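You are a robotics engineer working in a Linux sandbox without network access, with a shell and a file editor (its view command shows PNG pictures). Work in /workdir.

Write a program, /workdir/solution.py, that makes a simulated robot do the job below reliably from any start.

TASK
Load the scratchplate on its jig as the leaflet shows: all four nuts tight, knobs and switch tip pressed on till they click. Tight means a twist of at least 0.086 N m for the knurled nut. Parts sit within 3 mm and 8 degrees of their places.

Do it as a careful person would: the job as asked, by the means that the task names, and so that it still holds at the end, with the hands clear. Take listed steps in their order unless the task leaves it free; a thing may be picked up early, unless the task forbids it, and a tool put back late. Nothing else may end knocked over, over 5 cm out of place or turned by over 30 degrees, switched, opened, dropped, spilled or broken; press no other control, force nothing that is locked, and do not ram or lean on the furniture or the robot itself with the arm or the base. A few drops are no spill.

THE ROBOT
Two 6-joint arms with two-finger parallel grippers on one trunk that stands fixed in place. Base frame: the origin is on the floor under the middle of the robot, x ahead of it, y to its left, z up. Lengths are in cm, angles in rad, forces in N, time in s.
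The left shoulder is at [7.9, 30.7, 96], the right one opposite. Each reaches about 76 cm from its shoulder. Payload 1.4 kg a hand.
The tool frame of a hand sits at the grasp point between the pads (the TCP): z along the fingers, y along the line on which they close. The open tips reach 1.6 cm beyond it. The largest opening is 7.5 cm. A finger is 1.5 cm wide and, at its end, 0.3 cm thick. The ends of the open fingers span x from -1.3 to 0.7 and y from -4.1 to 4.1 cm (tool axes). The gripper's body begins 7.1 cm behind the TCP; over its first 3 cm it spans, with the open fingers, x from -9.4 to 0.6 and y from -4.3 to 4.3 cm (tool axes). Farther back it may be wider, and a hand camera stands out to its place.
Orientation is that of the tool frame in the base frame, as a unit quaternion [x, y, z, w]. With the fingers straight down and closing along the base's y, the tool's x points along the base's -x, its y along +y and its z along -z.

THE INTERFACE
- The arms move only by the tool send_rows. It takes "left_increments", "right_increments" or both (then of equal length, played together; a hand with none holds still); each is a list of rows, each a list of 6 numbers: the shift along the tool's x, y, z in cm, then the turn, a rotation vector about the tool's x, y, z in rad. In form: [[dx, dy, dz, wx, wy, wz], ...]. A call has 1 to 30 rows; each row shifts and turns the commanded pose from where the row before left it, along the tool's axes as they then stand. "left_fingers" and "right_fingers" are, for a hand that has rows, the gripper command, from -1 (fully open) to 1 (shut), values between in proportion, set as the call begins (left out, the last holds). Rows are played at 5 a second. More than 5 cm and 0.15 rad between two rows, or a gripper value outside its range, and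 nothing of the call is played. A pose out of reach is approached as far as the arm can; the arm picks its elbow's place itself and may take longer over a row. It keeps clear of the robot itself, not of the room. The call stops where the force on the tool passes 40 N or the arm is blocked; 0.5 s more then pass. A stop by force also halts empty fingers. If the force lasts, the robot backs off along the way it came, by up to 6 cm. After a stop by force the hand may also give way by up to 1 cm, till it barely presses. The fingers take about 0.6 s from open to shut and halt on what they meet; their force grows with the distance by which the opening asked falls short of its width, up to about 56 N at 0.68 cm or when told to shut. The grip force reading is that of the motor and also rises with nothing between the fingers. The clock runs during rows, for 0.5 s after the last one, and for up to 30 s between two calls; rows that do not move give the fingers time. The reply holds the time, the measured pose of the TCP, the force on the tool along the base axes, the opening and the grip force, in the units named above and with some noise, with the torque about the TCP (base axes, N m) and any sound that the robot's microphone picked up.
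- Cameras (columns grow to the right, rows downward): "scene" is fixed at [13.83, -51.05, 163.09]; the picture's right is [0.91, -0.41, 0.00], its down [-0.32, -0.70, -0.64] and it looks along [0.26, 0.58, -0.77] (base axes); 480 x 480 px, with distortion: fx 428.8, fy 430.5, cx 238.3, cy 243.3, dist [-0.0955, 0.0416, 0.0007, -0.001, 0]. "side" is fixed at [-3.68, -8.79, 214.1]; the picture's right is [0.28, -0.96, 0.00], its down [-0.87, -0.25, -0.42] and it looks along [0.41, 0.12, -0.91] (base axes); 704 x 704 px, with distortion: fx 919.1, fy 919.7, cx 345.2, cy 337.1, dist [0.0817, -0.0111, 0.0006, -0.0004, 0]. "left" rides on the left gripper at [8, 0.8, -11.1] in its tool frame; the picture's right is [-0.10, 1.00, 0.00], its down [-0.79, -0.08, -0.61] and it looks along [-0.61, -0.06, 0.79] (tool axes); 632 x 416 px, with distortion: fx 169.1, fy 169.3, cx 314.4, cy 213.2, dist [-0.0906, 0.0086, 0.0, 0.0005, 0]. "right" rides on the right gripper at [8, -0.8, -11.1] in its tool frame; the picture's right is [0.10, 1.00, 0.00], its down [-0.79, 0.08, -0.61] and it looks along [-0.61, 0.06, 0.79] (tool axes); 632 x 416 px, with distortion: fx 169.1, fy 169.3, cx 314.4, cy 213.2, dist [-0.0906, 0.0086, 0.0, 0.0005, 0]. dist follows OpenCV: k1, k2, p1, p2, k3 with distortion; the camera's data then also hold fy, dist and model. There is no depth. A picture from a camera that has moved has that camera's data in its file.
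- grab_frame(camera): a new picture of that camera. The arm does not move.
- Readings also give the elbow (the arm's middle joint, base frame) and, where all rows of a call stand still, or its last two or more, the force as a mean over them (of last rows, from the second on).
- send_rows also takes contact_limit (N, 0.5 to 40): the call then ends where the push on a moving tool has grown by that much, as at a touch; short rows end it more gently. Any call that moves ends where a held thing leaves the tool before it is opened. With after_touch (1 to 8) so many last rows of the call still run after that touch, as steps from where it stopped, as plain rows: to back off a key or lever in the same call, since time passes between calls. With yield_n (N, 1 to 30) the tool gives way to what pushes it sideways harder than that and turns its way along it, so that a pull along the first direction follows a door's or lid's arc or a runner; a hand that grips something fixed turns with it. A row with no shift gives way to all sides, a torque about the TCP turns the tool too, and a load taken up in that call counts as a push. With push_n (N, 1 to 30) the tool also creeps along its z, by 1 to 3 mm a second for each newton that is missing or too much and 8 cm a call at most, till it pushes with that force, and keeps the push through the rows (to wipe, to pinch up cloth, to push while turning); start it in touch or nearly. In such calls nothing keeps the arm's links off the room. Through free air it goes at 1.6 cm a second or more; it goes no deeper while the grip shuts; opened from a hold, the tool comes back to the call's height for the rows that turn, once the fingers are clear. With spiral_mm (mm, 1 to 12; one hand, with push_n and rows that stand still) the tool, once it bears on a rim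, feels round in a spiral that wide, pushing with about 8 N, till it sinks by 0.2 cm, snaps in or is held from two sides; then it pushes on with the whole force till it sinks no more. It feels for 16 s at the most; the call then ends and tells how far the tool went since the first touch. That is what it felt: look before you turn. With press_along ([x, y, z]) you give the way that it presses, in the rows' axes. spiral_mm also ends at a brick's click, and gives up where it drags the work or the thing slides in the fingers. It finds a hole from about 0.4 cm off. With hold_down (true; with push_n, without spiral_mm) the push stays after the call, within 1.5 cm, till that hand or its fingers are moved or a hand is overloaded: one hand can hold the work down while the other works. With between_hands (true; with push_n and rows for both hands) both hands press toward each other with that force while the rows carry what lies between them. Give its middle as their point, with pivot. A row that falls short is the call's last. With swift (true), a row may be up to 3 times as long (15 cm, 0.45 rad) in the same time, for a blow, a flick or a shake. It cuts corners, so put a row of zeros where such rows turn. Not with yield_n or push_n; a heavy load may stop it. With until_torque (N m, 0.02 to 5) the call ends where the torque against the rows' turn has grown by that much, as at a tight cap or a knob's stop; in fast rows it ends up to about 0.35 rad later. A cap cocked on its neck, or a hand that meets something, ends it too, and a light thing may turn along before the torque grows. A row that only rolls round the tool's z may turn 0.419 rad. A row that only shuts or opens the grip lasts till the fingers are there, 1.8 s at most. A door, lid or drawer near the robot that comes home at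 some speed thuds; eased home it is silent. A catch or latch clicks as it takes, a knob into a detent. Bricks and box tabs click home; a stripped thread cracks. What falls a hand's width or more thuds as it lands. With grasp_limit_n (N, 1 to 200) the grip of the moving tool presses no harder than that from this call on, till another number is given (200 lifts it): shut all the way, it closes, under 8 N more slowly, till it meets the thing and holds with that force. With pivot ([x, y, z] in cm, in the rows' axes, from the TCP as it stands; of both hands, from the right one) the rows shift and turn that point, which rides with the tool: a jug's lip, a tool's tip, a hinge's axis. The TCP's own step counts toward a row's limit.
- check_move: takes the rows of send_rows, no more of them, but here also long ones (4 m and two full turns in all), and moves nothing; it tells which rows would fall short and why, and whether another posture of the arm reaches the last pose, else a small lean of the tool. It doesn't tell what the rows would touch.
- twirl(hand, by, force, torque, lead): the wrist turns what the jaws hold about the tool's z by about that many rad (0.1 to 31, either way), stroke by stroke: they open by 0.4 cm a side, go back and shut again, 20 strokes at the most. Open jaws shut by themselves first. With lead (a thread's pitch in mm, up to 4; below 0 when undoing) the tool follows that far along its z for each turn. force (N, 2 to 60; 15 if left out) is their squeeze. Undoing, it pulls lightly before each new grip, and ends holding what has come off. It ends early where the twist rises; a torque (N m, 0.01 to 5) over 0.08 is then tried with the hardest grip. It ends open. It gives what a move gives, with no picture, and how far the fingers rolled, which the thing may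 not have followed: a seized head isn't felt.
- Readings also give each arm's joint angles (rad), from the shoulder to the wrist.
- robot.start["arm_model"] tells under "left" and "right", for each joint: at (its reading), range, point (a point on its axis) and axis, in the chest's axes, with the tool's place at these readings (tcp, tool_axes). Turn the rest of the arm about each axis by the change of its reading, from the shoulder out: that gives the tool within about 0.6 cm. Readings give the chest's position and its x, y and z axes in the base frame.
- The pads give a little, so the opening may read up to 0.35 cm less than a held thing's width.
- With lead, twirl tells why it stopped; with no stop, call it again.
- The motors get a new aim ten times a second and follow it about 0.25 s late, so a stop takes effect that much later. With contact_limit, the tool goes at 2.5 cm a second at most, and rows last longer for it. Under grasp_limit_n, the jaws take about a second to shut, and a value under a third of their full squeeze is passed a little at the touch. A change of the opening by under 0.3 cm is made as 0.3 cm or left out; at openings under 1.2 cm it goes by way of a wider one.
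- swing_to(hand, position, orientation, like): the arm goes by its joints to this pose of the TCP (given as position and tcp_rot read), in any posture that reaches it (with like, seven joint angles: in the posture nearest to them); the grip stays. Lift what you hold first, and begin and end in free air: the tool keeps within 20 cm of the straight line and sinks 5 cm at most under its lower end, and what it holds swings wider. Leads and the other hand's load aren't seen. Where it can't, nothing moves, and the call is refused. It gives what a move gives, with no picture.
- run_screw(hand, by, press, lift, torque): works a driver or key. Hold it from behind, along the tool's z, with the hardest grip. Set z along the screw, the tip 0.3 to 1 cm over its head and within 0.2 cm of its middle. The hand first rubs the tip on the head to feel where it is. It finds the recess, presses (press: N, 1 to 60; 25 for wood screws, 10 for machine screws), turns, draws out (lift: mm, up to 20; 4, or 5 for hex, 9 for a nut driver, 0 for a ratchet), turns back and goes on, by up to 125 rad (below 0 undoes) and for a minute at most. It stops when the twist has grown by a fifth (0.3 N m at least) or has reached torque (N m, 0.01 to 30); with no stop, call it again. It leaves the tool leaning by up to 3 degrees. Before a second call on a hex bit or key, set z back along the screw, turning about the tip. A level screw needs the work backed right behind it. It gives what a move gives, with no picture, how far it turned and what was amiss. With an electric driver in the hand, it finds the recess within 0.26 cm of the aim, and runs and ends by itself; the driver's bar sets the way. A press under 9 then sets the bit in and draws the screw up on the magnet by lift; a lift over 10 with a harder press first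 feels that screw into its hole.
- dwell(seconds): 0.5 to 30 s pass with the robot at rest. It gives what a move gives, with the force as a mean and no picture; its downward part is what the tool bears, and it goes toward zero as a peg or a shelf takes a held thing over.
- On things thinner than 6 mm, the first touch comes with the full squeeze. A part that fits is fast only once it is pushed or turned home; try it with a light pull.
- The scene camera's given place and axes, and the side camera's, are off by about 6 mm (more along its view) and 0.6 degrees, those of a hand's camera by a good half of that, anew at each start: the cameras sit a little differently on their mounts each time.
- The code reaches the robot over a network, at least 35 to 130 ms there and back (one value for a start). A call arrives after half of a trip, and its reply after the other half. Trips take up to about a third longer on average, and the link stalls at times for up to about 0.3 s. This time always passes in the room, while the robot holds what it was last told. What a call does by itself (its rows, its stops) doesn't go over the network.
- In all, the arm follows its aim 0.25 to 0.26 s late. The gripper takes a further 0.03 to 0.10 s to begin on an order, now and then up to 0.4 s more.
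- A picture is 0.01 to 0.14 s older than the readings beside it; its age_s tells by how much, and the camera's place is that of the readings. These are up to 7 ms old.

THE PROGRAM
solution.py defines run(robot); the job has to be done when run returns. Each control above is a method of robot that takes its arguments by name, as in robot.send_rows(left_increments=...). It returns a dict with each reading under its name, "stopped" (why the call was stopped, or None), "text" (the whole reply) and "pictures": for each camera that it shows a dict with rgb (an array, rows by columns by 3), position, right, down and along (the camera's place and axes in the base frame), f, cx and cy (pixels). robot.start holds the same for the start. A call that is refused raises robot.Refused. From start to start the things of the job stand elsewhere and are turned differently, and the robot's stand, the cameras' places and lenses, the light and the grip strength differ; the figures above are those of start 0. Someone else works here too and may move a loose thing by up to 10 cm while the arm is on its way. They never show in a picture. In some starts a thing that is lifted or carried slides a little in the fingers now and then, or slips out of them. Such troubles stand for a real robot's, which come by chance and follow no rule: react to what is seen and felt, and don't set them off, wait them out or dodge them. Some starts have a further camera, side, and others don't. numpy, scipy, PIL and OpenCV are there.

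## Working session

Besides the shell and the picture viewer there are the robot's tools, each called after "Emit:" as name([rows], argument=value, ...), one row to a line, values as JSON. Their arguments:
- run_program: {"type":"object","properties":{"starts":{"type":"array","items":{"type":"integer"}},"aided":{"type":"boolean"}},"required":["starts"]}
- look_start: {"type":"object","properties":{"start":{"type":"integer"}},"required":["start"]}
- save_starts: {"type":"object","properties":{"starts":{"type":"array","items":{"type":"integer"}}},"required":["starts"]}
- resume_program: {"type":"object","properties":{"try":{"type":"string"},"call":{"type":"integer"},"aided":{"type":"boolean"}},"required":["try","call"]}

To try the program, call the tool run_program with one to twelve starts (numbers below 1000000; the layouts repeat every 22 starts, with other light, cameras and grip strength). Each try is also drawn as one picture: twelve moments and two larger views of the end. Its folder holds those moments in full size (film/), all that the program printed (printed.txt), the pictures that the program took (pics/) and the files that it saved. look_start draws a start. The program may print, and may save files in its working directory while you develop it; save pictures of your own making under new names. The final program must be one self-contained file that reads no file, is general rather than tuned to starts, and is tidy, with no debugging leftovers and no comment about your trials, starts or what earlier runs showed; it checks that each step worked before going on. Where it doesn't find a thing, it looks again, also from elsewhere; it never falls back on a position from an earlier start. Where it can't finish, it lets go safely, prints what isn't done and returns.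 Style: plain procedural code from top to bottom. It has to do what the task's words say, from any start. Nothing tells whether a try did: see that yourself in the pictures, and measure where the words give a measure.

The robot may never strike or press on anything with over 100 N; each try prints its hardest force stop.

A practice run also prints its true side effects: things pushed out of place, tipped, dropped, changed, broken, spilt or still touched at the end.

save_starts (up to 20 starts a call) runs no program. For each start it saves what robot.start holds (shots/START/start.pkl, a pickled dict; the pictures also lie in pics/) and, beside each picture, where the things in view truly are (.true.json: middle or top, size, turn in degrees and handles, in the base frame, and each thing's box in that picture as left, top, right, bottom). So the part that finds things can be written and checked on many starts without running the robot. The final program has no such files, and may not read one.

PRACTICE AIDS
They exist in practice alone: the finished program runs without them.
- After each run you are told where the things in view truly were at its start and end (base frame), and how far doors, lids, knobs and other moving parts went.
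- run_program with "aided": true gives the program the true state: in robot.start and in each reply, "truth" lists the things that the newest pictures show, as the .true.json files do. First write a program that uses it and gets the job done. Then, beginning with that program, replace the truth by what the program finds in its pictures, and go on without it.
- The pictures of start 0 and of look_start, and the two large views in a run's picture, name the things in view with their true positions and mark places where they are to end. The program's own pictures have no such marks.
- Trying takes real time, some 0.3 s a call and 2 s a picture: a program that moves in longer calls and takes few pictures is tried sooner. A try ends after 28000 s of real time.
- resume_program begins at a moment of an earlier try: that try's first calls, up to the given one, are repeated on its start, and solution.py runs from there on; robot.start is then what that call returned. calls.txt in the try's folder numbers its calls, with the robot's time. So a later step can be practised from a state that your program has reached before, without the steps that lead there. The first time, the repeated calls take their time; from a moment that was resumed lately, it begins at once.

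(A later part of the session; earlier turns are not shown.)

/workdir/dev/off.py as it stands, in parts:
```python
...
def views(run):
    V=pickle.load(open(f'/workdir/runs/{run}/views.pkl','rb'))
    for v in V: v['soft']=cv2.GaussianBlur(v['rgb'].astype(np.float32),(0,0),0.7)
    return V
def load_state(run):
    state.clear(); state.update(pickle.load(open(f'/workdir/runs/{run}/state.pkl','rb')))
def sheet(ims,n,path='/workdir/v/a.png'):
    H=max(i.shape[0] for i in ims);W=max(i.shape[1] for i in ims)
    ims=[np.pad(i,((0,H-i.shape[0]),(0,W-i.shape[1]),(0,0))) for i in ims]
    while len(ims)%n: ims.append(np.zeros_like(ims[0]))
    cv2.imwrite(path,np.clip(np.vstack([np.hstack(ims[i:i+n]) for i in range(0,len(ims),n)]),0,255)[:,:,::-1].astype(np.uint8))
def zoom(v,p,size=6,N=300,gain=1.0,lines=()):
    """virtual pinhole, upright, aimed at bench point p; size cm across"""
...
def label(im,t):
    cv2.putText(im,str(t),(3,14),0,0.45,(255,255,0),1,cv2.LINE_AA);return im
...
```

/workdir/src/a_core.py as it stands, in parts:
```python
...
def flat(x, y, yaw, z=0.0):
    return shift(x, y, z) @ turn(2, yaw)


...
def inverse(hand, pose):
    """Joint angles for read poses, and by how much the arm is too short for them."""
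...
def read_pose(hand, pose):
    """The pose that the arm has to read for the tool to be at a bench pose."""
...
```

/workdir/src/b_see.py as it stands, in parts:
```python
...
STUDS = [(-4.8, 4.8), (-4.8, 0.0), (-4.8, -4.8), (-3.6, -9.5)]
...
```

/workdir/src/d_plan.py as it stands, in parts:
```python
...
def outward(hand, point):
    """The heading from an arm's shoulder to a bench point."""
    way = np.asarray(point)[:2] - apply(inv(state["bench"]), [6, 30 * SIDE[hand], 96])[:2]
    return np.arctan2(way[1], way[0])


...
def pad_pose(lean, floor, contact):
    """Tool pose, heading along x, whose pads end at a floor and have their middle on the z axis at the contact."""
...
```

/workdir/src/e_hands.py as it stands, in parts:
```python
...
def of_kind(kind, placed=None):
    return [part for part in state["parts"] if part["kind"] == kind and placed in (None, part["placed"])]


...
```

```bash
cd /workdir; cat runs/017_start35/out.txt | cut -c1-200
```

```text
[678 1184s] True [0.237, 1.168, 0.0, 0.607, 0.995, 1.236, -0.689] [-0.203 -0.165  0.07  -0.013  0.004  0.004] [8.7, -1.3, -0.8]
[679 1185s] True [0.237, 1.077, 0.0, 0.766, 0.929, 1.236, -0.691] [-0.145 -0.155  0.157 -0.014  0.002  0.005] [10.4, -2.6, 0.4]
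[680 1187s] True [0.236, 1.005, 0.0, 0.88, 0.885, 1.236, -0.691] [-0.229 -0.135  0.045 -0.013  0.004  0.004] [12.5, -2.4, -0.1]
[681 1188s] True [0.236, 0.937, 0.0, 0.984, 0.848, 1.236, -0.691] [-0.154 -0.085  0.003 -0.011  0.002  0.006] [7.8, -1.5, 0.9]
[681 1188s] 0.75 0.786 -1.264
[685 1196s] [ 0.159  0.045  0.058 -0.004 -0.009  0.001]
[687 1208s] stroke 0 10 [-0.11   0.064 -0.114] 1.47 6.8 [ 0.247  0.067 -0.173 -0.012  0.009  0.017] [0.05, 0.02, 0.05] -1.241
[690 1214s] ('T', [-20.7, -19.4], -143.0, 0, [4.1, 4.5])
[691 1223s] stroke 1 10 [ 0.094 -0.564 -0.375] 1.44 13.3 [-0.269  0.07  -0.334  0.007  0.02  -0.004] [-0.03, -0.02, 0.05] -1.27
[693 1240s] stroke 2 10 [-0.026 -0.134 -0.055] 1.54 11.6 [-0.109 -0.02  -0.004  0.001  0.007  0.011] [0.09, -0.07, 0.11] -1.249
[695 1256s] stroke 3 10 [-0.106  0.016 -0.035] 1.5 11.1 [-0.089  0.02  -0.044  0.012  0.01   0.002] [0.05, 0.03, 0.09] -1.261
[698 1263s] ('T', [-20.7, -19.4], 113.0, 0, [4.5, 4.9])
[699 1274s] stroke 4 10 [ 0.261  0.343 -0.012] 1.5 8.9 [ 0.207 -0.249 -0.024  0.001 -0.004  0.018] [0.01, 0.02, 0.05] -1.24
[701 1291s] stroke 5 10 [-0.069  0.103 -0.002] 1.47 9.1 [ 0.037 -0.189 -0.044  0.003  0.012  0.014] [0.08, 0.08, 0.08] -1.245
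[703 1297s]   TEXT send_rows stopped in row 10 (left hand): the held thing left the tool; the commanded pose is now the measured one
[703 1302s] left arm stopped: stopped in row 10 (left hand): the held thing left the tool; the commanded pose is now the measured one
[703 1302s] stroke 6 10 [-0.079 -0.217 -0.012] 0.0 12.3 [-0. -0. -0.  0.  0.  0.] [0.0, -0.05, 0.02] 0.601
[706 1305s] ('T', [-20.7, -19.4], -143.0, 0, [4.1, 4.5])
[707 1314s] stroke 7 17 [ 0.01  -0.181 -0.082] 1.47 16.0 [-0.132 -0.012 -0.101  0.009  0.014 -0.001] [0.01, -0.04, 0.08] -1.265
[710 1321s] ('T', [-20.7, -19.4], 113.0, 0, [4.5, 4.9])
[711 1331s] stroke 8 17 [ 0.054  0.049 -0.049] 1.47 12.1 [-0.056  0.023 -0.063  0.01   0.008  0.005] [0.01, 0.03, 0.09] -1.257
[714 1338s] ('T', [-20.7, -19.4], 113.0, 0, [4.5, 4.9])
[715 1348s] stroke 9 17 [ 0.064  0.346 -0.034] 1.44 15.5 [ 0.186 -0.239 -0.044  0.002  0.019  0.023] [0.08, 0.16, 0.11] -1.232
[718 1356s] ('T', [-20.7, -19.4], -144.0, 0, [4.1, 4.5])
[719 1356s]   TEXT send_rows stopped in row 20 (left hand): the held thing left the tool; the commanded pose is now the measured one
[719 1364s] left arm stopped: stopped in row 20 (left hand): the held thing left the tool; the commanded pose is now the measured one
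[719 1364s] stroke 10 17 [-0.079  0.024 -0.041] 0.0 40.2 [-0. -0.  0.  0. -0.  0.] [-0.01, 0.02, 0.06] -0.528
[722 1369s] ('T', [-20.7, -19.4], -144.0, 0, [4.1, 4.5])
[723 1369s]   TEXT send_rows stopped in row 16 (left hand): the held thing left the tool; the commanded pose is now the measured one
[723 1376s] left arm stopped: stopped in row 16 (left hand): the held thing left the tool; the commanded pose is now the measured one
[723 1376s] stroke 11 24 [-0.172 -0.2   -0.09 ] 0.0 45.5 [-0. -0.  0.  0.  0.  0.] [0.0, -0.02, 0.0] -0.056
[726 1380s] ('T', [-20.7, -19.4], -144.0, 0, [4.1, 4.5])
[727 1380s]   TEXT send_rows stopped in row 20 (left hand): the held thing left the tool; the commanded pose is now the measured one
[727 1388s] left arm stopped: stopped in row 20 (left hand): the held thing left the tool; the commanded pose is now the measured one
[727 1388s] stroke 12 31 [ 0.025  0.134 -0.049] 0.0 45.3 [-0. -0.  0.  0. -0.  0.] [-0.01, -0.03, -0.01] -0.549
[730 1393s] ('T', [-20.7, -19.4], -144.0, 0, [4.1, 4.5])
[731 1393s]   TEXT send_rows stopped in row 25 (left hand): the held thing left the tool; the commanded pose is now the measured one
[731 1401s] left arm stopped: stopped in row 25 (left hand): the held thing left the tool; the commanded pose is now the measured one
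[731 1401s] stroke 13 38 [ 0.167  0.237 -0.029] 0.0 28.3 [-0. -0.  0.  0. -0.  0.] [0.01, -0.04, -0.01] -1.067
[734 1408s] ('T', [-20.7, -19.4], -143.0, 0, [4.1, 4.5])
[735 1408s]   TEXT send_rows stopped in row 11 (left hand): the held thing left the tool; the commanded pose is now the measured one
[735 1411s] left arm stopped: stopped in row 11 (left hand): the held thing left the tool; the commanded pose is now the measured one
[735 1411s] stroke 14 45 [-0.152 -0.287 -0.064] 0.0 34.4 [-0. -0. -0.  0.  0.  0.] [-0.03, -0.04, 0.02] 0.579
[738 1414s] ('T', [-20.7, -19.4], -143.0, 0, [4.1, 4.5])
[739 1414s]   TEXT send_rows stopped in row 25 (left hand): the held thing left the tool; the commanded pose is now the measured one
[739 1424s] left arm stopped: stopped in row 25 (left hand): the held thing left the tool; the commanded pose is now the measured one
[739 1424s] stroke 15 52 [ 0.022  0.139 -0.056] 0.0 15.0 [-0. -0.  0.  0. -0.  0.] [0.0, -0.04, 0.0] -1.125
[742 1430s] ('T', [-20.7, -19.4], -144.0, 0, [4.1, 4.5])
[743 1430s]   TEXT send_rows stopped in row 18 (left hand): the held thing left the tool; the commanded pose is now the measured one
[743 1436s] left arm stopped: stopped in row 18 (left hand): the held thing left the tool; the commanded pose is now the measured one
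[743 1436s] stroke 16 59 [-0.162 -0.061 -0.03 ] 0.0 45.2 [-0. -0.  0.  0.  0.  0.] [-0.01, -0.04, 0.05] -0.241
[746 1440s] ('T', [-20.7, -19.4], -143.0, 0, [4.1, 4.5])
[749 1443s] plan knob left True -0.201
[753 1453s] pick knob left [-1.833  0.4    0.   ] fit 0.577 0.164 [-0.086  0.057 -0.    -0.     0.     0.   ] (0, 0)
[755 1457s]   lag [0.026 0.048 0.053 0.001 0.001 0.001] width 1.79 1.9 28.8
[756 1457s]   held 0.48 [ 0.008  0.    -0.065  0.001  0.001  0.002] (0, 0)
[761 1468s]   align [-0.005 -0.338  0.182 -0.008 -0.002  0.003] (78, 78)
[763 1470s]   align [ 0.043 -0.043  0.018  0.002 -0.006  0.002] (77, 77)
[763 1470s] hover ('T', [-20.8, -24.1], 11.0, 0, [6.0, 7.8]) [-0.26   0.401 -0.   ]
[765 1472s] 1.0 [-4.802 -4.762  5.753] [ 0.004 -0.027 -0.002  0.006  0.002  0.001] [5.3, -1.5, 1.6] ('T', [-20.8, -24.1], 11.0, 0, [5.8, 7.6])
[767 1474s] 0.8 [-4.737 -4.799  5.501] [-0.049  0.008  0.046  0.005  0.008  0.002] [4.0, -1.5, -0.5] ('T', [-20.8, -24.2], 11.0, 0, [5.5, 7.4])
[769 1475s] 0.6 [-4.735 -4.8    5.451] [-0.049  0.009 -0.105  0.005  0.011  0.001] [2.4, -0.2, -0.2] ('T', [-20.8, -24.2], 11.0, 0, [5.5, 7.3])
[771 1477s] 0.4 [-4.703 -4.807  5.255] [-0.083  0.017 -0.108  0.005  0.008 -0.001] [-4.0, 1.0, -0.3] ('T', [-20.8, -24.2], 11.0, 0, [5.3, 7.1])
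[773 1478s] 0.2 [-4.71  -4.817  4.968] [-0.072  0.027 -0.022  0.006  0.008  0.001] [-3.6, 0.8, 0.1] ('T', [-20.8, -24.2], 11.0, 1, [5.0, 6.8])
[775 1480s] 0.0 [-4.721 -4.8    4.909] [-0.063  0.01  -0.163  0.005  0.009  0.001] [-0.5, 0.2, 0.5] ('T', [-20.8, -24.2], 11.0, 1, [5.0, 6.8])
[777 1482s] -0.2 [-4.724 -4.829  4.684] [-0.061  0.042 -0.137  0.006  0.007  0.002] [0.3, -0.2, 1.5] ('T', [-20.8, -24.2], 11.0, 0, [4.7, 6.6])
[779 1483s] -0.4 [-4.706 -4.843  4.581] [-0.157  0.055 -0.239  0.008  0.015  0.001] [8.0, -1.9, 2.7] ('T', [-20.8, -24.2], 11.0, 1, [4.6, 6.5])
[781 1485s] -0.6 [-4.694 -4.854  4.574] [-0.333  0.061 -0.439  0.009  0.022  0.001] [4.9, -2.0, 3.2] ('T', [-20.8, -24.2], 11.0, 1, [4.6, 6.5])
[783 1487s] -0.8 [-4.676 -4.872  4.576] [-0.53   0.073 -0.644  0.006  0.025 -0.005] [-8.2, 1.8, 4.4] ('T', [-20.7, -24.2], 11.0, 1, [4.6, 6.5])
[785 1488s] -1.0 [-4.613 -4.879  4.54 ] [-0.758  0.075 -0.815  0.007  0.034 -0.006] [4.5, -0.7, 7.7] ('T', [-20.7, -24.2], 11.0, 2, [4.6, 6.5])
[787 1490s] -1.2 [-4.597 -4.902  4.535] [-0.941  0.094 -1.016  0.007  0.045 -0.007] [2.3, -1.0, 9.7] ('T', [-20.7, -24.2], 11.0, 2, [4.5, 6.5])
[789 1492s] -1.4 [-4.573 -4.934  4.515] [-1.133  0.126 -1.199  0.008  0.052 -0.004] [3.4, -0.8, 10.9] ('T', [-20.7, -24.2], 11.0, 3, [4.5, 6.4])
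[791 1493s] -1.6 [-4.578 -4.939  4.526] [-1.3    0.125 -1.415  0.006  0.058 -0.007] [-1.9, 0.9, 12.1] ('T', [-20.7, -24.2], 11.0, 3, [4.5, 6.5])
[792 1493s]   TEXT send_rows heard: snap
[793 1495s] -1.8 [-4.573 -4.939  4.437] [-1.478  0.124 -1.528  0.01   0.065 -0.005] [1.6, 0.6, 15.1] ('T', [-20.7, -24.2], 11.0, 3, [4.4, 6.4])
[795 1496s] -2.0 [-4.541 -4.954  4.426] [-1.68   0.135 -1.723  0.01   0.075 -0.005] [0.5, 0.0, 17.0] ('T', [-20.7, -24.2], 11.0, 3, [4.4, 6.4])
[801 1504s] ('T', [-20.7, -24.2], 11.0, 0, [4.5, 6.3])
[801 1504s] tip [[ -0.     -0.874   0.485 -10.441]
 [ -0.      0.485   0.874 -19.238]
 [ -1.     -0.     -0.      0.35 ]
 [  0.      0.      0.      1.   ]]
[807 1515s] CK
[817 1535s] (-1, -10.5) 0.4 [-0.33   0.135 -0.39  -0.002  0.013  0.001] [-1.0, 0.3, 3.6] [ 0.353 -0.139 -0.022]
[818 1537s] (-1, -10.5) 0.6 [-0.551  0.163 -0.482 -0.006  0.023  0.002] [3.9, -1.1, 4.3] [ 0.452 -0.176 -0.14 ]
[819 1539s] (-1, -10.5) 0.8 [-0.692  0.211 -0.604 -0.008  0.028  0.001] [-4.0, 2.2, 4.2] [ 0.461 -0.228 -0.223]
[820 1542s] (-1, -10.5) 1.0 [-0.883  0.209 -0.706 -0.011  0.037  0.005] [4.0, -1.4, 4.5] [ 0.527 -0.236 -0.329]
[821 1544s] (-1, -10.5) 1.2 [-1.024  0.147 -0.868 -0.008  0.043  0.009] [-5.4, 1.9, 5.3] [ 0.536 -0.173 -0.37 ]
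[822 1546s] (-1, -10.5) 1.4 [-1.165  0.285 -0.99  -0.01   0.05   0.009] [4.0, -2.2, 7.9] [ 0.551 -0.314 -0.455]
[823 1548s] (-1, -10.5) 1.6 [-1.276  0.263 -1.172 -0.01   0.056  0.009] [-3.6, 1.3, 6.8] [ 0.533 -0.294 -0.476]
[833 1566s] (-7.5, -12) 0.4 [ 0.163  0.026  0.005 -0.002 -0.002 -0.003] [3.5, -0.9, -0.1] [-0.165 -0.026 -0.402]
[834 1569s] (-7.5, -12) 0.6 [ 0.041  0.004 -0.147 -0.001  0.002  0.   ] [-5.1, 2.1, 1.2] [-0.178 -0.006 -0.455]
[835 1571s] (-7.5, -12) 0.8 [-0.04   0.042 -0.339 -0.002  0.008 -0.004] [-3.5, 2.4, 1.9] [-0.227 -0.043 -0.47 ]
[836 1573s] (-7.5, -12) 1.0 [-0.212 -0.05  -0.51   0.001  0.011  0.002] [4.2, -1.7, 6.6] [-0.195  0.047 -0.5  ]
[837 1575s] (-7.5, -12) 1.2 [-0.333 -0.043 -0.642 -0.002  0.016  0.   ] [-3.4, 1.1, 7.4] [-0.205  0.036 -0.575]
[838 1577s] (-7.5, -12) 1.4 [-0.405  0.025 -0.863 -0.     0.025 -0.002] [-6.8, 3.0, 7.2] [-0.259 -0.027 -0.56 ]
[839 1580s] (-7.5, -12) 1.6 [-0.526  0.033 -0.995  0.     0.025 -0.   ] [-4.8, 2.7, 10.3] [-0.279 -0.037 -0.63 ]
[844 1590s] (-16, 0) 0.4 [ 0.029 -0.032  0.008 -0.    -0.004 -0.   ] [-3.1, -0.1, -0.1] [-0.034  0.03  -0.403]
[845 1592s] (-16, 0) 0.6 [-0.103  0.057 -0.133 -0.     0.     0.002] [3.9, -0.8, 3.5] [-0.038 -0.058 -0.468]
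[846 1594s] (-16, 0) 0.8 [-0.224  0.056 -0.294 -0.003  0.    -0.002] [-3.2, 1.0, 2.9] [-0.057 -0.06  -0.509]
[847 1596s] (-16, 0) 1.0 [-0.336  0.005 -0.455 -0.003  0.008 -0.   ] [2.1, -0.7, 8.8] [-0.077 -0.011 -0.56 ]
[848 1598s] (-16, 0) 1.2 [-0.438  0.044 -0.636 -0.002  0.015  0.004] [0.5, 1.1, 10.3] [-0.109 -0.051 -0.588]
[849 1601s] (-16, 0) 1.4 [-0.53   0.063 -0.807 -0.004  0.023  0.004] [-1.7, 0.4, 12.7] [-0.148 -0.073 -0.629]
[850 1603s] (-16, 0) 1.6 [-0.642  0.092 -0.958 -0.003  0.025  0.002] [-1.4, 0.8, 15.8] [-0.174 -0.097 -0.681]
[856 1615s] (-16, 0) 0.4 [ 0.019 -0.024 -0.062  0.001 -0.004 -0.001] [0.3, -0.2, -0.3] [-0.028  0.025 -0.334]
[857 1617s] (-16, 0) 0.6 [ 0.076  0.025 -0.123 -0.001 -0.    -0.001] [-3.7, 0.1, 3.6] [-0.216 -0.026 -0.477]
[858 1619s] (-16, 0) 0.8 [-0.037  0.014 -0.304 -0.001  0.008 -0.005] [1.5, -0.2, 5.0] [-0.23  -0.01  -0.502]
[859 1622s] (-16, 0) 1.0 [-0.189  0.083 -0.465 -0.002  0.006 -0.005] [-2.6, 0.4, 9.1] [-0.223 -0.082 -0.542]
[860 1624s] (-16, 0) 1.2 [-0.282 -0.038 -0.576 -0.     0.008 -0.005] [-6.1, 1.0, 15.5] [-0.269  0.038 -0.632]
[861 1626s] (-16, 0) 1.4 [-0.395  0.    -0.757  0.001  0.015 -0.006] [-7.2, 1.7, 17.1] [-0.286  0.004 -0.655]
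[862 1628s] (-16, 0) 1.6 [-0.528 -0.021 -0.928 -0.001  0.019 -0.006] [-4.9, 0.7, 20.4] [-0.289  0.02  -0.689]
[869 1642s] (-25, 5) 0.4 [ 0.058 -0.015 -0.008 -0.001 -0.003 -0.001] [-0.4, 0.0, 0.2] [-0.061  0.013 -0.389]
[870 1644s] (-25, 5) 0.6 [-0.064 -0.035 -0.108 -0.001 -0.     0.001] [-0.9, 0.7, 3.0] [-0.078  0.031 -0.492]
[871 1646s] (-25, 5) 0.8 [-0.177 -0.006 -0.279  0.001  0.004 -0.001] [0.7, 0.3, 6.9] [-0.102  0.008 -0.527]
[872 1648s] (-25, 5) 1.0 [-0.299 -0.087 -0.449  0.001  0.01   0.001] [2.2, -0.1, 9.7] [-0.116  0.084 -0.566]
[873 1651s] (-25, 5) 1.2 [-0.422 -0.077 -0.619 -0.001  0.014  0.001] [4.5, -0.6, 13.2] [-0.131  0.07  -0.603]
[874 1653s] (-25, 5) 1.4 [-0.525  0.012 -0.76  -0.001  0.016 -0.003] [3.2, 1.5, 17.2] [-0.166 -0.013 -0.666]
[875 1655s] (-25, 5) 1.6 [-0.397 -0.028 -0.85   0.001  0.014  0.001] [3.8, 0.5, 21.7] [-0.437  0.027 -0.772]
[876 1656s] real 1009.885
```

```bash
cd /workdir && cat > /tmp/a.py <<'E'
exec(open('/workdir/dev/off.py').read())
load_state('017_start35');V=views('017_start35')
tip=of_kind('tip')[0]
ims=[]
for v in V[-3:]:
    print(v['call'],v['pose'][:3,3]);ims.append(label(zoom(v,tip['pose'][:3,3]+[0,0,0],4,300,1.3),v['call']))
v=[v for v in V if v['call']==801][0];ims.append(zoom(v,(-3.6,-9.5,4.2),4,300,1.5))
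for c in (686,746): 
    v=[v for v in V if v['call']==c][0];ims.append(zoom(v,(-3.6,-9.5,4.2),4,300,1.8))
v=[v for v in V if v['call']==749][0];ims.append(zoom(v,(-3.6,-9.5,4.2),4,300,1.8))
v=[v for v in V if v['call']==763][0];ims.append(zoom(v,(-4.8,-4.8,5.5),5,300,1.8))
sheet(ims,4)
h='left'
for st in STUDS:
  for lean in (0.2,0.3,0.4,0.5,0.6):
    print(st,lean,inverse(h,read_pose(h,np.array([flat(*st,outward(h,st)+a)@pad_pose(lean,3.85,4.1) for a in (-0.9,-0.6,-0.3,0,0.3,0.6,0.9,1.2)])))[0][:,2].round(2))
E
python3 /tmp/a.py
```

```text
803 [-13.064  -5.576   6.366]
805 [-20.193  -9.363   6.731]
807 [-24.308 -17.996   6.408]Traceback (most recent call last):
  File "/tmp/a.py", line 9, in <module>
    v=[v for v in V if v['call']==c][0];ims.append(zoom(v,(-3.6,-9.5,4.2),4,300,1.8))
      ~~~~~~~~~~~~~~~~~~~~~~~~~~~~~~^^^
IndexError: list index out of range
```

View /workdir/v/a.png

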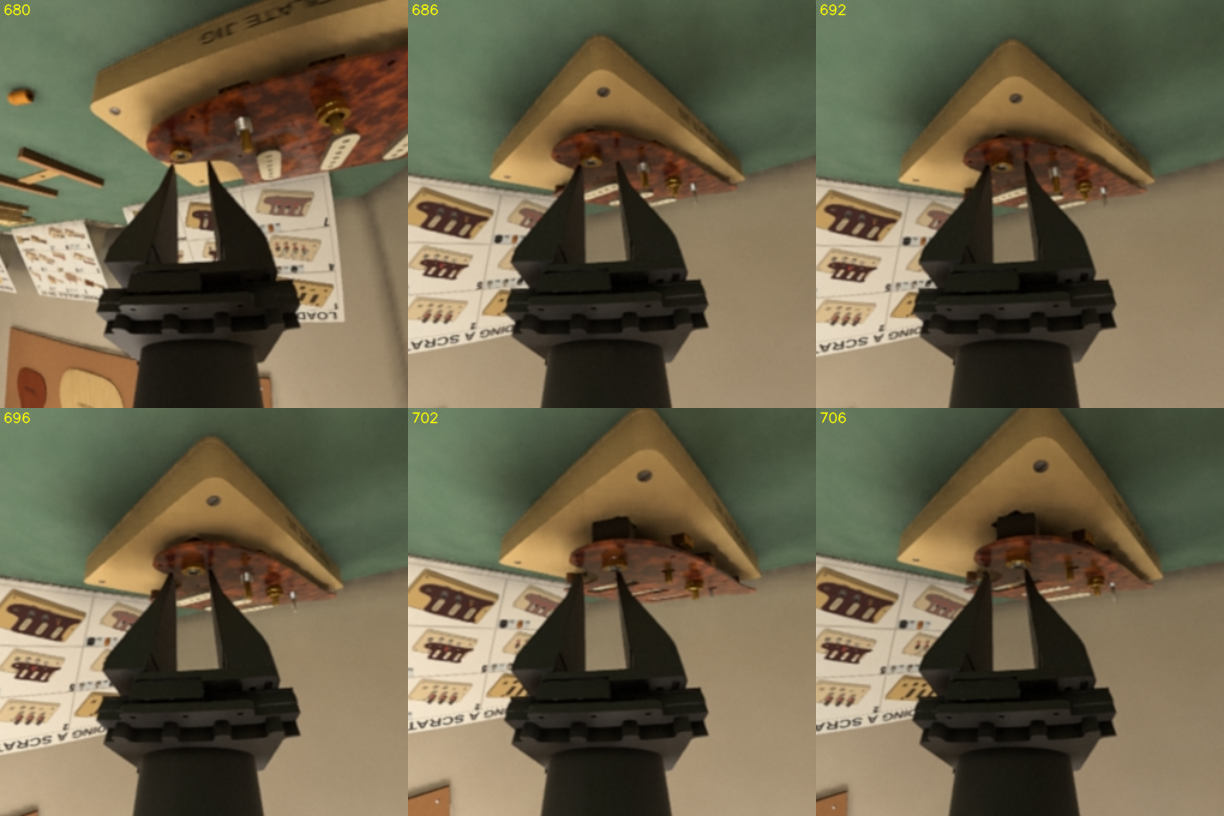

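```bash
cd /workdir; ls; wc -l src/*.py dev/*.py; cat build.sh; cat src/a_core.py
```

```text
__pycache__
build.sh
dev
pics
runs
shots
solution.py
src
start0
v
   343 src/a_core.py
   330 src/b_see.py
   418 src/c_parts.py
   313 src/d_plan.py
   268 src/e_hands.py
    82 src/f_job.py
    28 dev/ba.py
    54 dev/base.py
    27 dev/col.py
    15 dev/det.py
    23 dev/det2.py
    13 dev/dims.py
    29 dev/dims2.py
    34 dev/e1.py
    28 dev/e2.py
    47 dev/e3.py
    51 dev/e4.py
    33 dev/e5.py
     4 dev/e6.py
    22 dev/e7.py
    63 dev/e8.py
    66 dev/fing.py
    47 dev/hooks.py
    23 dev/inst.py
    69 dev/jigfit.py
    39 dev/k2.py
    28 dev/kin0.py
    36 dev/kinfit.py
    59 dev/lib0.py
    44 dev/mock.py
     1 dev/mock_extra.py
    73 dev/off.py
    12 dev/reloc.py
    14 dev/t1.py
    15 dev/t2.py
    28 dev/t3.py
    21 dev/t4.py
    10 dev/t5.py
     8 dev/t6.py
  2818 total
#!/bin/bash
cd /workdir; cat src/[a-y]_*.py dev/hooks.py "$@" > solution.py; python3 -m py_compile solution.py
"""Load a scratchplate on its jig with two soft arms and their hand cameras.

Lengths are in cm. Poses are 4 x 4 matrices. The bench frame has its origin on
the bench top under the middle of the jig, x toward the pickup slots, y to the
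left, z up. Each arm calibrates itself against the jig from its own pictures.
"""
import cv2
import numpy as np
from scipy.spatial import ConvexHull
from scipy.spatial.transform import Rotation

rad = np.radians
SIDE = {"left": 1, "right": -1}
BENCH_HEIGHT = 74.0
JIG_TOP = 2.6
FULL_OPENING = 7.5
TIP_CORNER = np.array([0.6, 0.0, 1.6])
FOREARM = np.hypot(24.5, 6.0)
FOREARM_ANGLE = np.arctan2(6.0, 24.5)

state = {}


class Trouble(Exception):
    """A step did not work out."""


class Dropped(Trouble):
    """The held part has left the fingers."""


def note(*words):
    print(*words)


# ---------------------------------------------------------------- geometry

def turn(axis, angle):
    """Pose that turns about one axis; angle may be an array."""
    angle = np.asarray(angle, float)
    pose = np.zeros(angle.shape + (4, 4))
    i, j = (axis + 1) % 3, (axis + 2) % 3
    pose[..., 3, 3] = pose[..., axis, axis] = 1
    pose[..., i, i] = pose[..., j, j] = np.cos(angle)
    pose[..., j, i] = np.sin(angle)
    pose[..., i, j] = -np.sin(angle)
    return pose


def shift(x, y=None, z=0.0):
    """Pose that shifts by three numbers, by a vector or by an array of vectors."""
    way = np.asarray(x, float) if y is None else np.stack(np.broadcast_arrays(x, y, z), -1)
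    pose = np.zeros(way.shape[:-1] + (4, 4)) + np.eye(4)
    pose[..., :3, 3] = way
    return pose


def flat(x, y, yaw, z=0.0):
    return shift(x, y, z) @ turn(2, yaw)


def to_pose(six):
    pose = shift(six[:3])
    pose[:3, :3] = cv2.Rodrigues(np.array(six[3:6], float))[0]
    return pose


def to_six(pose):
    return np.concatenate([pose[..., :3, 3], Rotation.from_matrix(pose[..., :3, :3]).as_rotvec()], -1)


def inv(pose):
    return np.linalg.inv(pose)


def apply(pose, points):
    """Points moved by a pose, or one point moved by an array of poses."""
    if pose.ndim > 2:
        return pose[..., :3, :3] @ np.asarray(points, float) + pose[..., :3, 3]
    return np.asarray(points, float) @ pose[:3, :3].T + pose[:3, 3]


def wrap(angle, period=2 * np.pi):
    return (angle + period / 2) % period - period / 2


def yaw_of(pose):
    return np.arctan2(pose[..., 1, 0], pose[..., 0, 0])


def norm(vector):
    return float(np.linalg.norm(vector))


def jacobian(function, x, step=1e-5):
    value = function(x)
    return value, np.stack([(function(x + step * e) - value) / step for e in np.eye(len(x))], -1)


DOWN = turn(1, np.pi).round()


def hand_pose(corner, heading, lean, bank=0.0):
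    """Tool pose with the fingers' lower corner at a point, leaning out along a heading."""
    return shift(corner) @ turn(2, heading) @ turn(1, -lean) @ turn(0, bank) @ DOWN @ shift(-TIP_CORNER)


def hand_angles(pose):
    heading, pitch, bank = Rotation.from_matrix((pose @ DOWN)[:3, :3]).as_euler("ZYX")
    return np.array([heading, -pitch, bank])


def corner_of(pose):
    return apply(pose, TIP_CORNER)


# -------------------------------------------------------------- kinematics

LINKS = [(shift(0, 0, 0), 2, 0.0), (shift(2, 0, 0), 1, 0.0), (shift(0, 0, 26.4), 1, -np.pi / 2),
         (shift(24.5, 0, 6), 1, -np.pi / 2), (shift(0, 0, -7.4), 0, 0.0), (shift(0, 0, 0), 2, 0.0)]
WRIST = np.array([-4.4, 0, -16.63])
FLANGE = shift(WRIST) @ DOWN
CAMERA_MOUNT = {"left": to_pose([8.054, 0.787, -11.067, -0.4963, -0.5480, 1.6015]),
                "right": to_pose([8.035, -0.799, -11.053, -0.5338, -0.4840, 1.4154])}

# Arm errors: base (6), joint offsets (6), sag of the pitch joints (3), tool (6).
ERROR_SPREAD = np.array([1.5, 1.5, 1.0, 0.006, 0.006, 0.02, 0.015, 0.015, 0.015, 0.035, 0.035, 0.035,
                         0.01, 0.01, 0.01, 0.1, 0.1, 0.1, 0.005, 0.005, 0.005])


def forward(hand, joints):
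    pose = shift(6, 30 * SIDE[hand], 96)
    for i, (link, axis, zero) in enumerate(LINKS):
        pose = pose @ link @ turn(axis, joints[..., i] + zero)
    return pose @ FLANGE


def inverse(hand, pose):
    """Joint angles for read poses, and by how much the arm is too short for them."""
    x, y, z = np.moveaxis(apply(pose, WRIST) - [6, 30 * SIDE[hand], 96], -1, 0)
    azimuth = np.arctan2(y, x)
    local = turn(2, -azimuth) @ pose
    swing = np.arcsin(np.clip(local[..., 1, 2], -1, 1))
    pitch = np.arctan2(local[..., 0, 2], -local[..., 2, 2])
    roll = yaw_of(turn(0, -swing) @ turn(1, pitch) @ local @ DOWN)
    out, up = np.hypot(x, y) - 2 - 7.4 * np.sin(pitch), z + 7.4 * np.cos(pitch)
    span = np.hypot(out, up)
    bend = np.arccos(np.clip((span ** 2 - 26.4 ** 2 - FOREARM ** 2) / (2 * 26.4 * FOREARM), -1, 1))
    shoulder = np.pi / 2 - np.arctan2(up, out) - np.arctan2(FOREARM * np.sin(bend), 26.4 + FOREARM * np.cos(bend))
    elbow = bend + FOREARM_ANGLE
    return np.stack([azimuth, shoulder, elbow, np.pi - shoulder - elbow - pitch, swing, roll], -1), span - 26.4 - FOREARM


def correction(hand, joints, errors):
    """What lies between the read tool pose and the true one, in the tool frame."""
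    pitches = np.cumsum(joints[..., 1:4], -1)
    hand_load = np.sin(pitches[..., 2])
    forearm_load = np.sin(pitches[..., 1] - FOREARM_ANGLE) + 0.35 * hand_load
    bent = joints + errors[6:12]
    bent[..., 1:4] += errors[12:15] * np.stack(
        [np.sin(pitches[..., 0]) + 0.6 * forearm_load, forearm_load, hand_load], -1)
    return inv(forward(hand, joints)) @ forward(hand, bent) @ to_pose(errors[15:21])


def true_pose(hand, read):
    """Bench pose of the tool for a read pose."""
    arm = state[hand]
    base = inv(state["bench"] @ to_pose(arm["errors"][:6]))
    return base @ read @ correction(hand, inverse(hand, read)[0], arm["errors"]) @ arm["drift"]


def read_pose(hand, pose):
    """The pose that the arm has to read for the tool to be at a bench pose."""
    arm = state[hand]
    wanted = read = state["bench"] @ to_pose(arm["errors"][:6]) @ pose @ inv(arm["drift"])
    for _ in range(3):
        read = wanted @ inv(correction(hand, inverse(hand, read)[0], arm["errors"]))
    return read


def slack(hand, read):
    """Room left to the nearest limit of the arm, in rad; below zero is out of reach."""
    joints, short = inverse(hand, read)
    _, shoulder, elbow, pitch, swing, roll = np.moveaxis(joints, -1, 0)
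    return np.min([elbow - 0.52 - 0.05 * np.maximum(short, 0), 2.85 - elbow, shoulder + 0.7, 1.50 - abs(pitch),
                   1.45 - abs(swing), 2.03 - abs(roll)], 0)


def reach(hand, pose):
    return slack(hand, read_pose(hand, pose))


def calibrate(hand):
    """Fit the arm's errors to all camera poses that were measured against the jig."""
    arm = state[hand]
    sights = arm["sights"][:12] + arm["sights"][12:][-60:]
    reads, cameras, weights = (np.array(column) for column in zip(*sights))
    joints = np.array([inverse(hand, read)[0] for read in reads])
    seen = inv(cameras)

    def misses(errors):
        tool = inv(state["bench"] @ to_pose(errors[:6])) @ reads @ correction(hand, joints, errors)
        return np.einsum("nij,nj->ni", weights, to_six(seen @ tool @ arm["mount"]))

    for _ in range(3):
        miss, slope = jacobian(misses, arm["errors"])
        trust = 1 / np.sqrt(1 + (miss ** 2).sum(1) / 20) if len(sights) > 3 else np.ones(len(sights))
        rows = (slope * trust[:, None, None]).reshape(-1, len(ERROR_SPREAD))
        arm["errors"] = arm["errors"] - np.linalg.solve(
            rows.T @ rows + np.diag(ERROR_SPREAD ** -2),
            rows.T @ (miss * trust[:, None]).ravel() + arm["errors"] / ERROR_SPREAD ** 2)


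# ------------------------------------------------------------------ motion

SHAKE = np.array([0.004, 0.004, -0.007, 0.008, 0.009, 0.009])
LEAD_LIMIT = np.array([2.0, 2.0, 2.0, 0.08, 0.08, 0.08])


def reading(hand, name):
    return state["reply"][hand + "_" + name]


def measured(hand):
    pose = shift(reading(hand, "position"))
    pose[:3, :3] = Rotation.from_quat(reading(hand, "tcp_rot")).as_matrix()
    return pose


def where(hand):
    """Bench pose of the tool, by the readings."""
    return true_pose(hand, measured(hand))


def play(hand, reads, opening=None, **options):
    """Send the tool through a list of read poses; False if it was stopped."""
    arm = state[hand]
    if opening is not None:
        options[hand + "_fingers"] = float(np.clip(1 - 2 * opening / FULL_OPENING, -1, 1))
    for first in range(0, len(reads), 30):
        rows = []
        for read in reads[first:first + 30]:
            rows.append(to_six(inv(arm["command"]) @ read).tolist())
            arm["command"] = read
        state["reply"] = state["robot"].send_rows(**{hand + "_increments": rows}, **options)
        state["heard"] += [line for line in state["reply"]["text"].split("\n") if "sound" in line or "heard" in line]
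        if state["reply"]["stopped"] or "out of reach" in state["reply"]["text"]:
            note(hand, "arm stopped:", state["reply"]["stopped"] or "out of reach")
            arm.update(command=measured(hand), aim=where(hand), lead=np.zeros(6), doubt=9.0)
            if arm["held"] and "left the tool" in state["reply"]["text"]:
                raise Dropped(hand)
            return False
    return True


def between(start, end, step):
    """Tool poses from one to another, the fingertips going straight."""
    a, b = corner_of(start), corner_of(end)
    angles, change = hand_angles(start), wrap(hand_angles(end) - hand_angles(start))
    count = int(np.ceil(max(norm(b - a) / step, norm(change) / 0.12, 1)))
    shares = np.arange(1, count + 1)[:, None] / count
    return list(hand_pose(a + (b - a) * shares, *(angles + change * shares).T))


def fine_steps(hand, start, reads):
    """The same path with no row longer than the robot allows, and slower where the arm is nearly stretched."""
    path = []
    for read in reads:
        six, elbows = to_six(inv(start) @ read), inverse(hand, np.array([start, read]))[0][:, 2]
        bending = abs(elbows[1] - elbows[0]) / np.interp(elbows.min(), (0.6, 1.3), (0.03, 0.15))
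        count = int(np.ceil(max(norm(six[:3]) / 4.5, norm(six[3:]) / 0.145, bending, 1)))
        path += [start @ to_pose(six * k / count) for k in range(1, count)] + [read]
        start = read
    return path


def shaken(hand, read, count=6, size=0.8):
    """A dying shake of all joints, which frees them from their friction."""
    joints = inverse(hand, read)[0]
    rest = inv(forward(hand, joints)) @ read
    return [forward(hand, joints + SHAKE * share * (-1) ** k) @ rest
            for k, share in enumerate(np.linspace(size, 0.15, count))] + [read]


def move(hand, *poses, step=3.0, wait=0, shake=0, rest=0, **options):
    """Move through bench poses. step is the way per row; wait, shake and rest are rows before and after."""
    arm = state[hand]
    path, last = [], arm["aim"]
    for pose in poses:
        path += between(last, pose, step)
        last = pose
    reads = read_pose(hand, np.array(path))
    if slack(hand, reads).min() < min(-0.12, slack(hand, arm["command"]) - 0.05):
        raise Trouble("a pose is out of reach")
    reads = fine_steps(hand, arm["command"], shift(arm["lead"][:3]) @ reads @ to_pose([0, 0, 0, *arm["lead"][3:]]))
    way = norm(corner_of(last) - corner_of(arm["aim"])) + 10 * norm(wrap(hand_angles(last) - hand_angles(arm["aim"])))
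    if shake:
        reads += shaken(hand, reads[-1], shake)
    arm.update(aim=last, hurried=not shake and rest < 3 and way > 1, doubt=arm["doubt"] + 0.03 + (way / 8) ** 2)
    return play(hand, [arm["command"]] * wait + reads + reads[-1:] * rest, **options)


def lag(hand):
    """By how much the tool falls short of its aim: a shift in base axes and a turn in its own."""
    wanted, got = read_pose(hand, state[hand]["aim"]), measured(hand)
    return np.concatenate([wanted[:3, 3] - got[:3, 3], to_six(inv(got) @ wanted)[3:]])


def learn(hand):
    """Add the lag of a tool in free air to the lead of its commands. Each move ends with some scatter, so average."""
    arm = state[hand]
    gain = arm["doubt"] / (arm["doubt"] + 1)
    arm["lead"] = np.clip(arm["lead"] + gain * lag(hand), -LEAD_LIMIT, LEAD_LIMIT)
    arm["doubt"] = gain


def settle(hand, *poses, within=0.1, tries=3, **options):
    """Move through poses in free air, and try the last one again till the readings agree with it."""
    for _ in range(tries):
        if not move(hand, *poses, shake=4, **options):
            return False
        miss = lag(hand)
        learn(hand)
        if norm(miss[:3] * [1, 1, 0.6]) < within and norm(miss[3:]) < within / 6:
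            break
        poses, options = poses[-1:], {}
    return True


def fingers(hand, opening, force=200.0, rows=3):
    """Set the opening; at zero the fingers shut with the given force. Returns the opening read."""
    play(hand, [state[hand]["command"]] * rows, opening, grasp_limit_n=float(force))
    return reading(hand, "gripper_width")


def begin(robot):
    state.clear()
    state.update(robot=robot, reply=robot.start, heard=[], bench=shift(0, 0, BENCH_HEIGHT), parts=[], wall=np.inf,
                 ground=0.0)
    for hand in SIDE:
        state[hand] = dict(errors=np.zeros(len(ERROR_SPREAD)), drift=np.eye(4), command=measured(hand), lead=np.zeros(6),
                           doubt=9.0, mount=CAMERA_MOUNT[hand], sights=[], finger_edges=[], hurried=False, held=None, parked=False)
        state[hand]["aim"] = where(hand)
```

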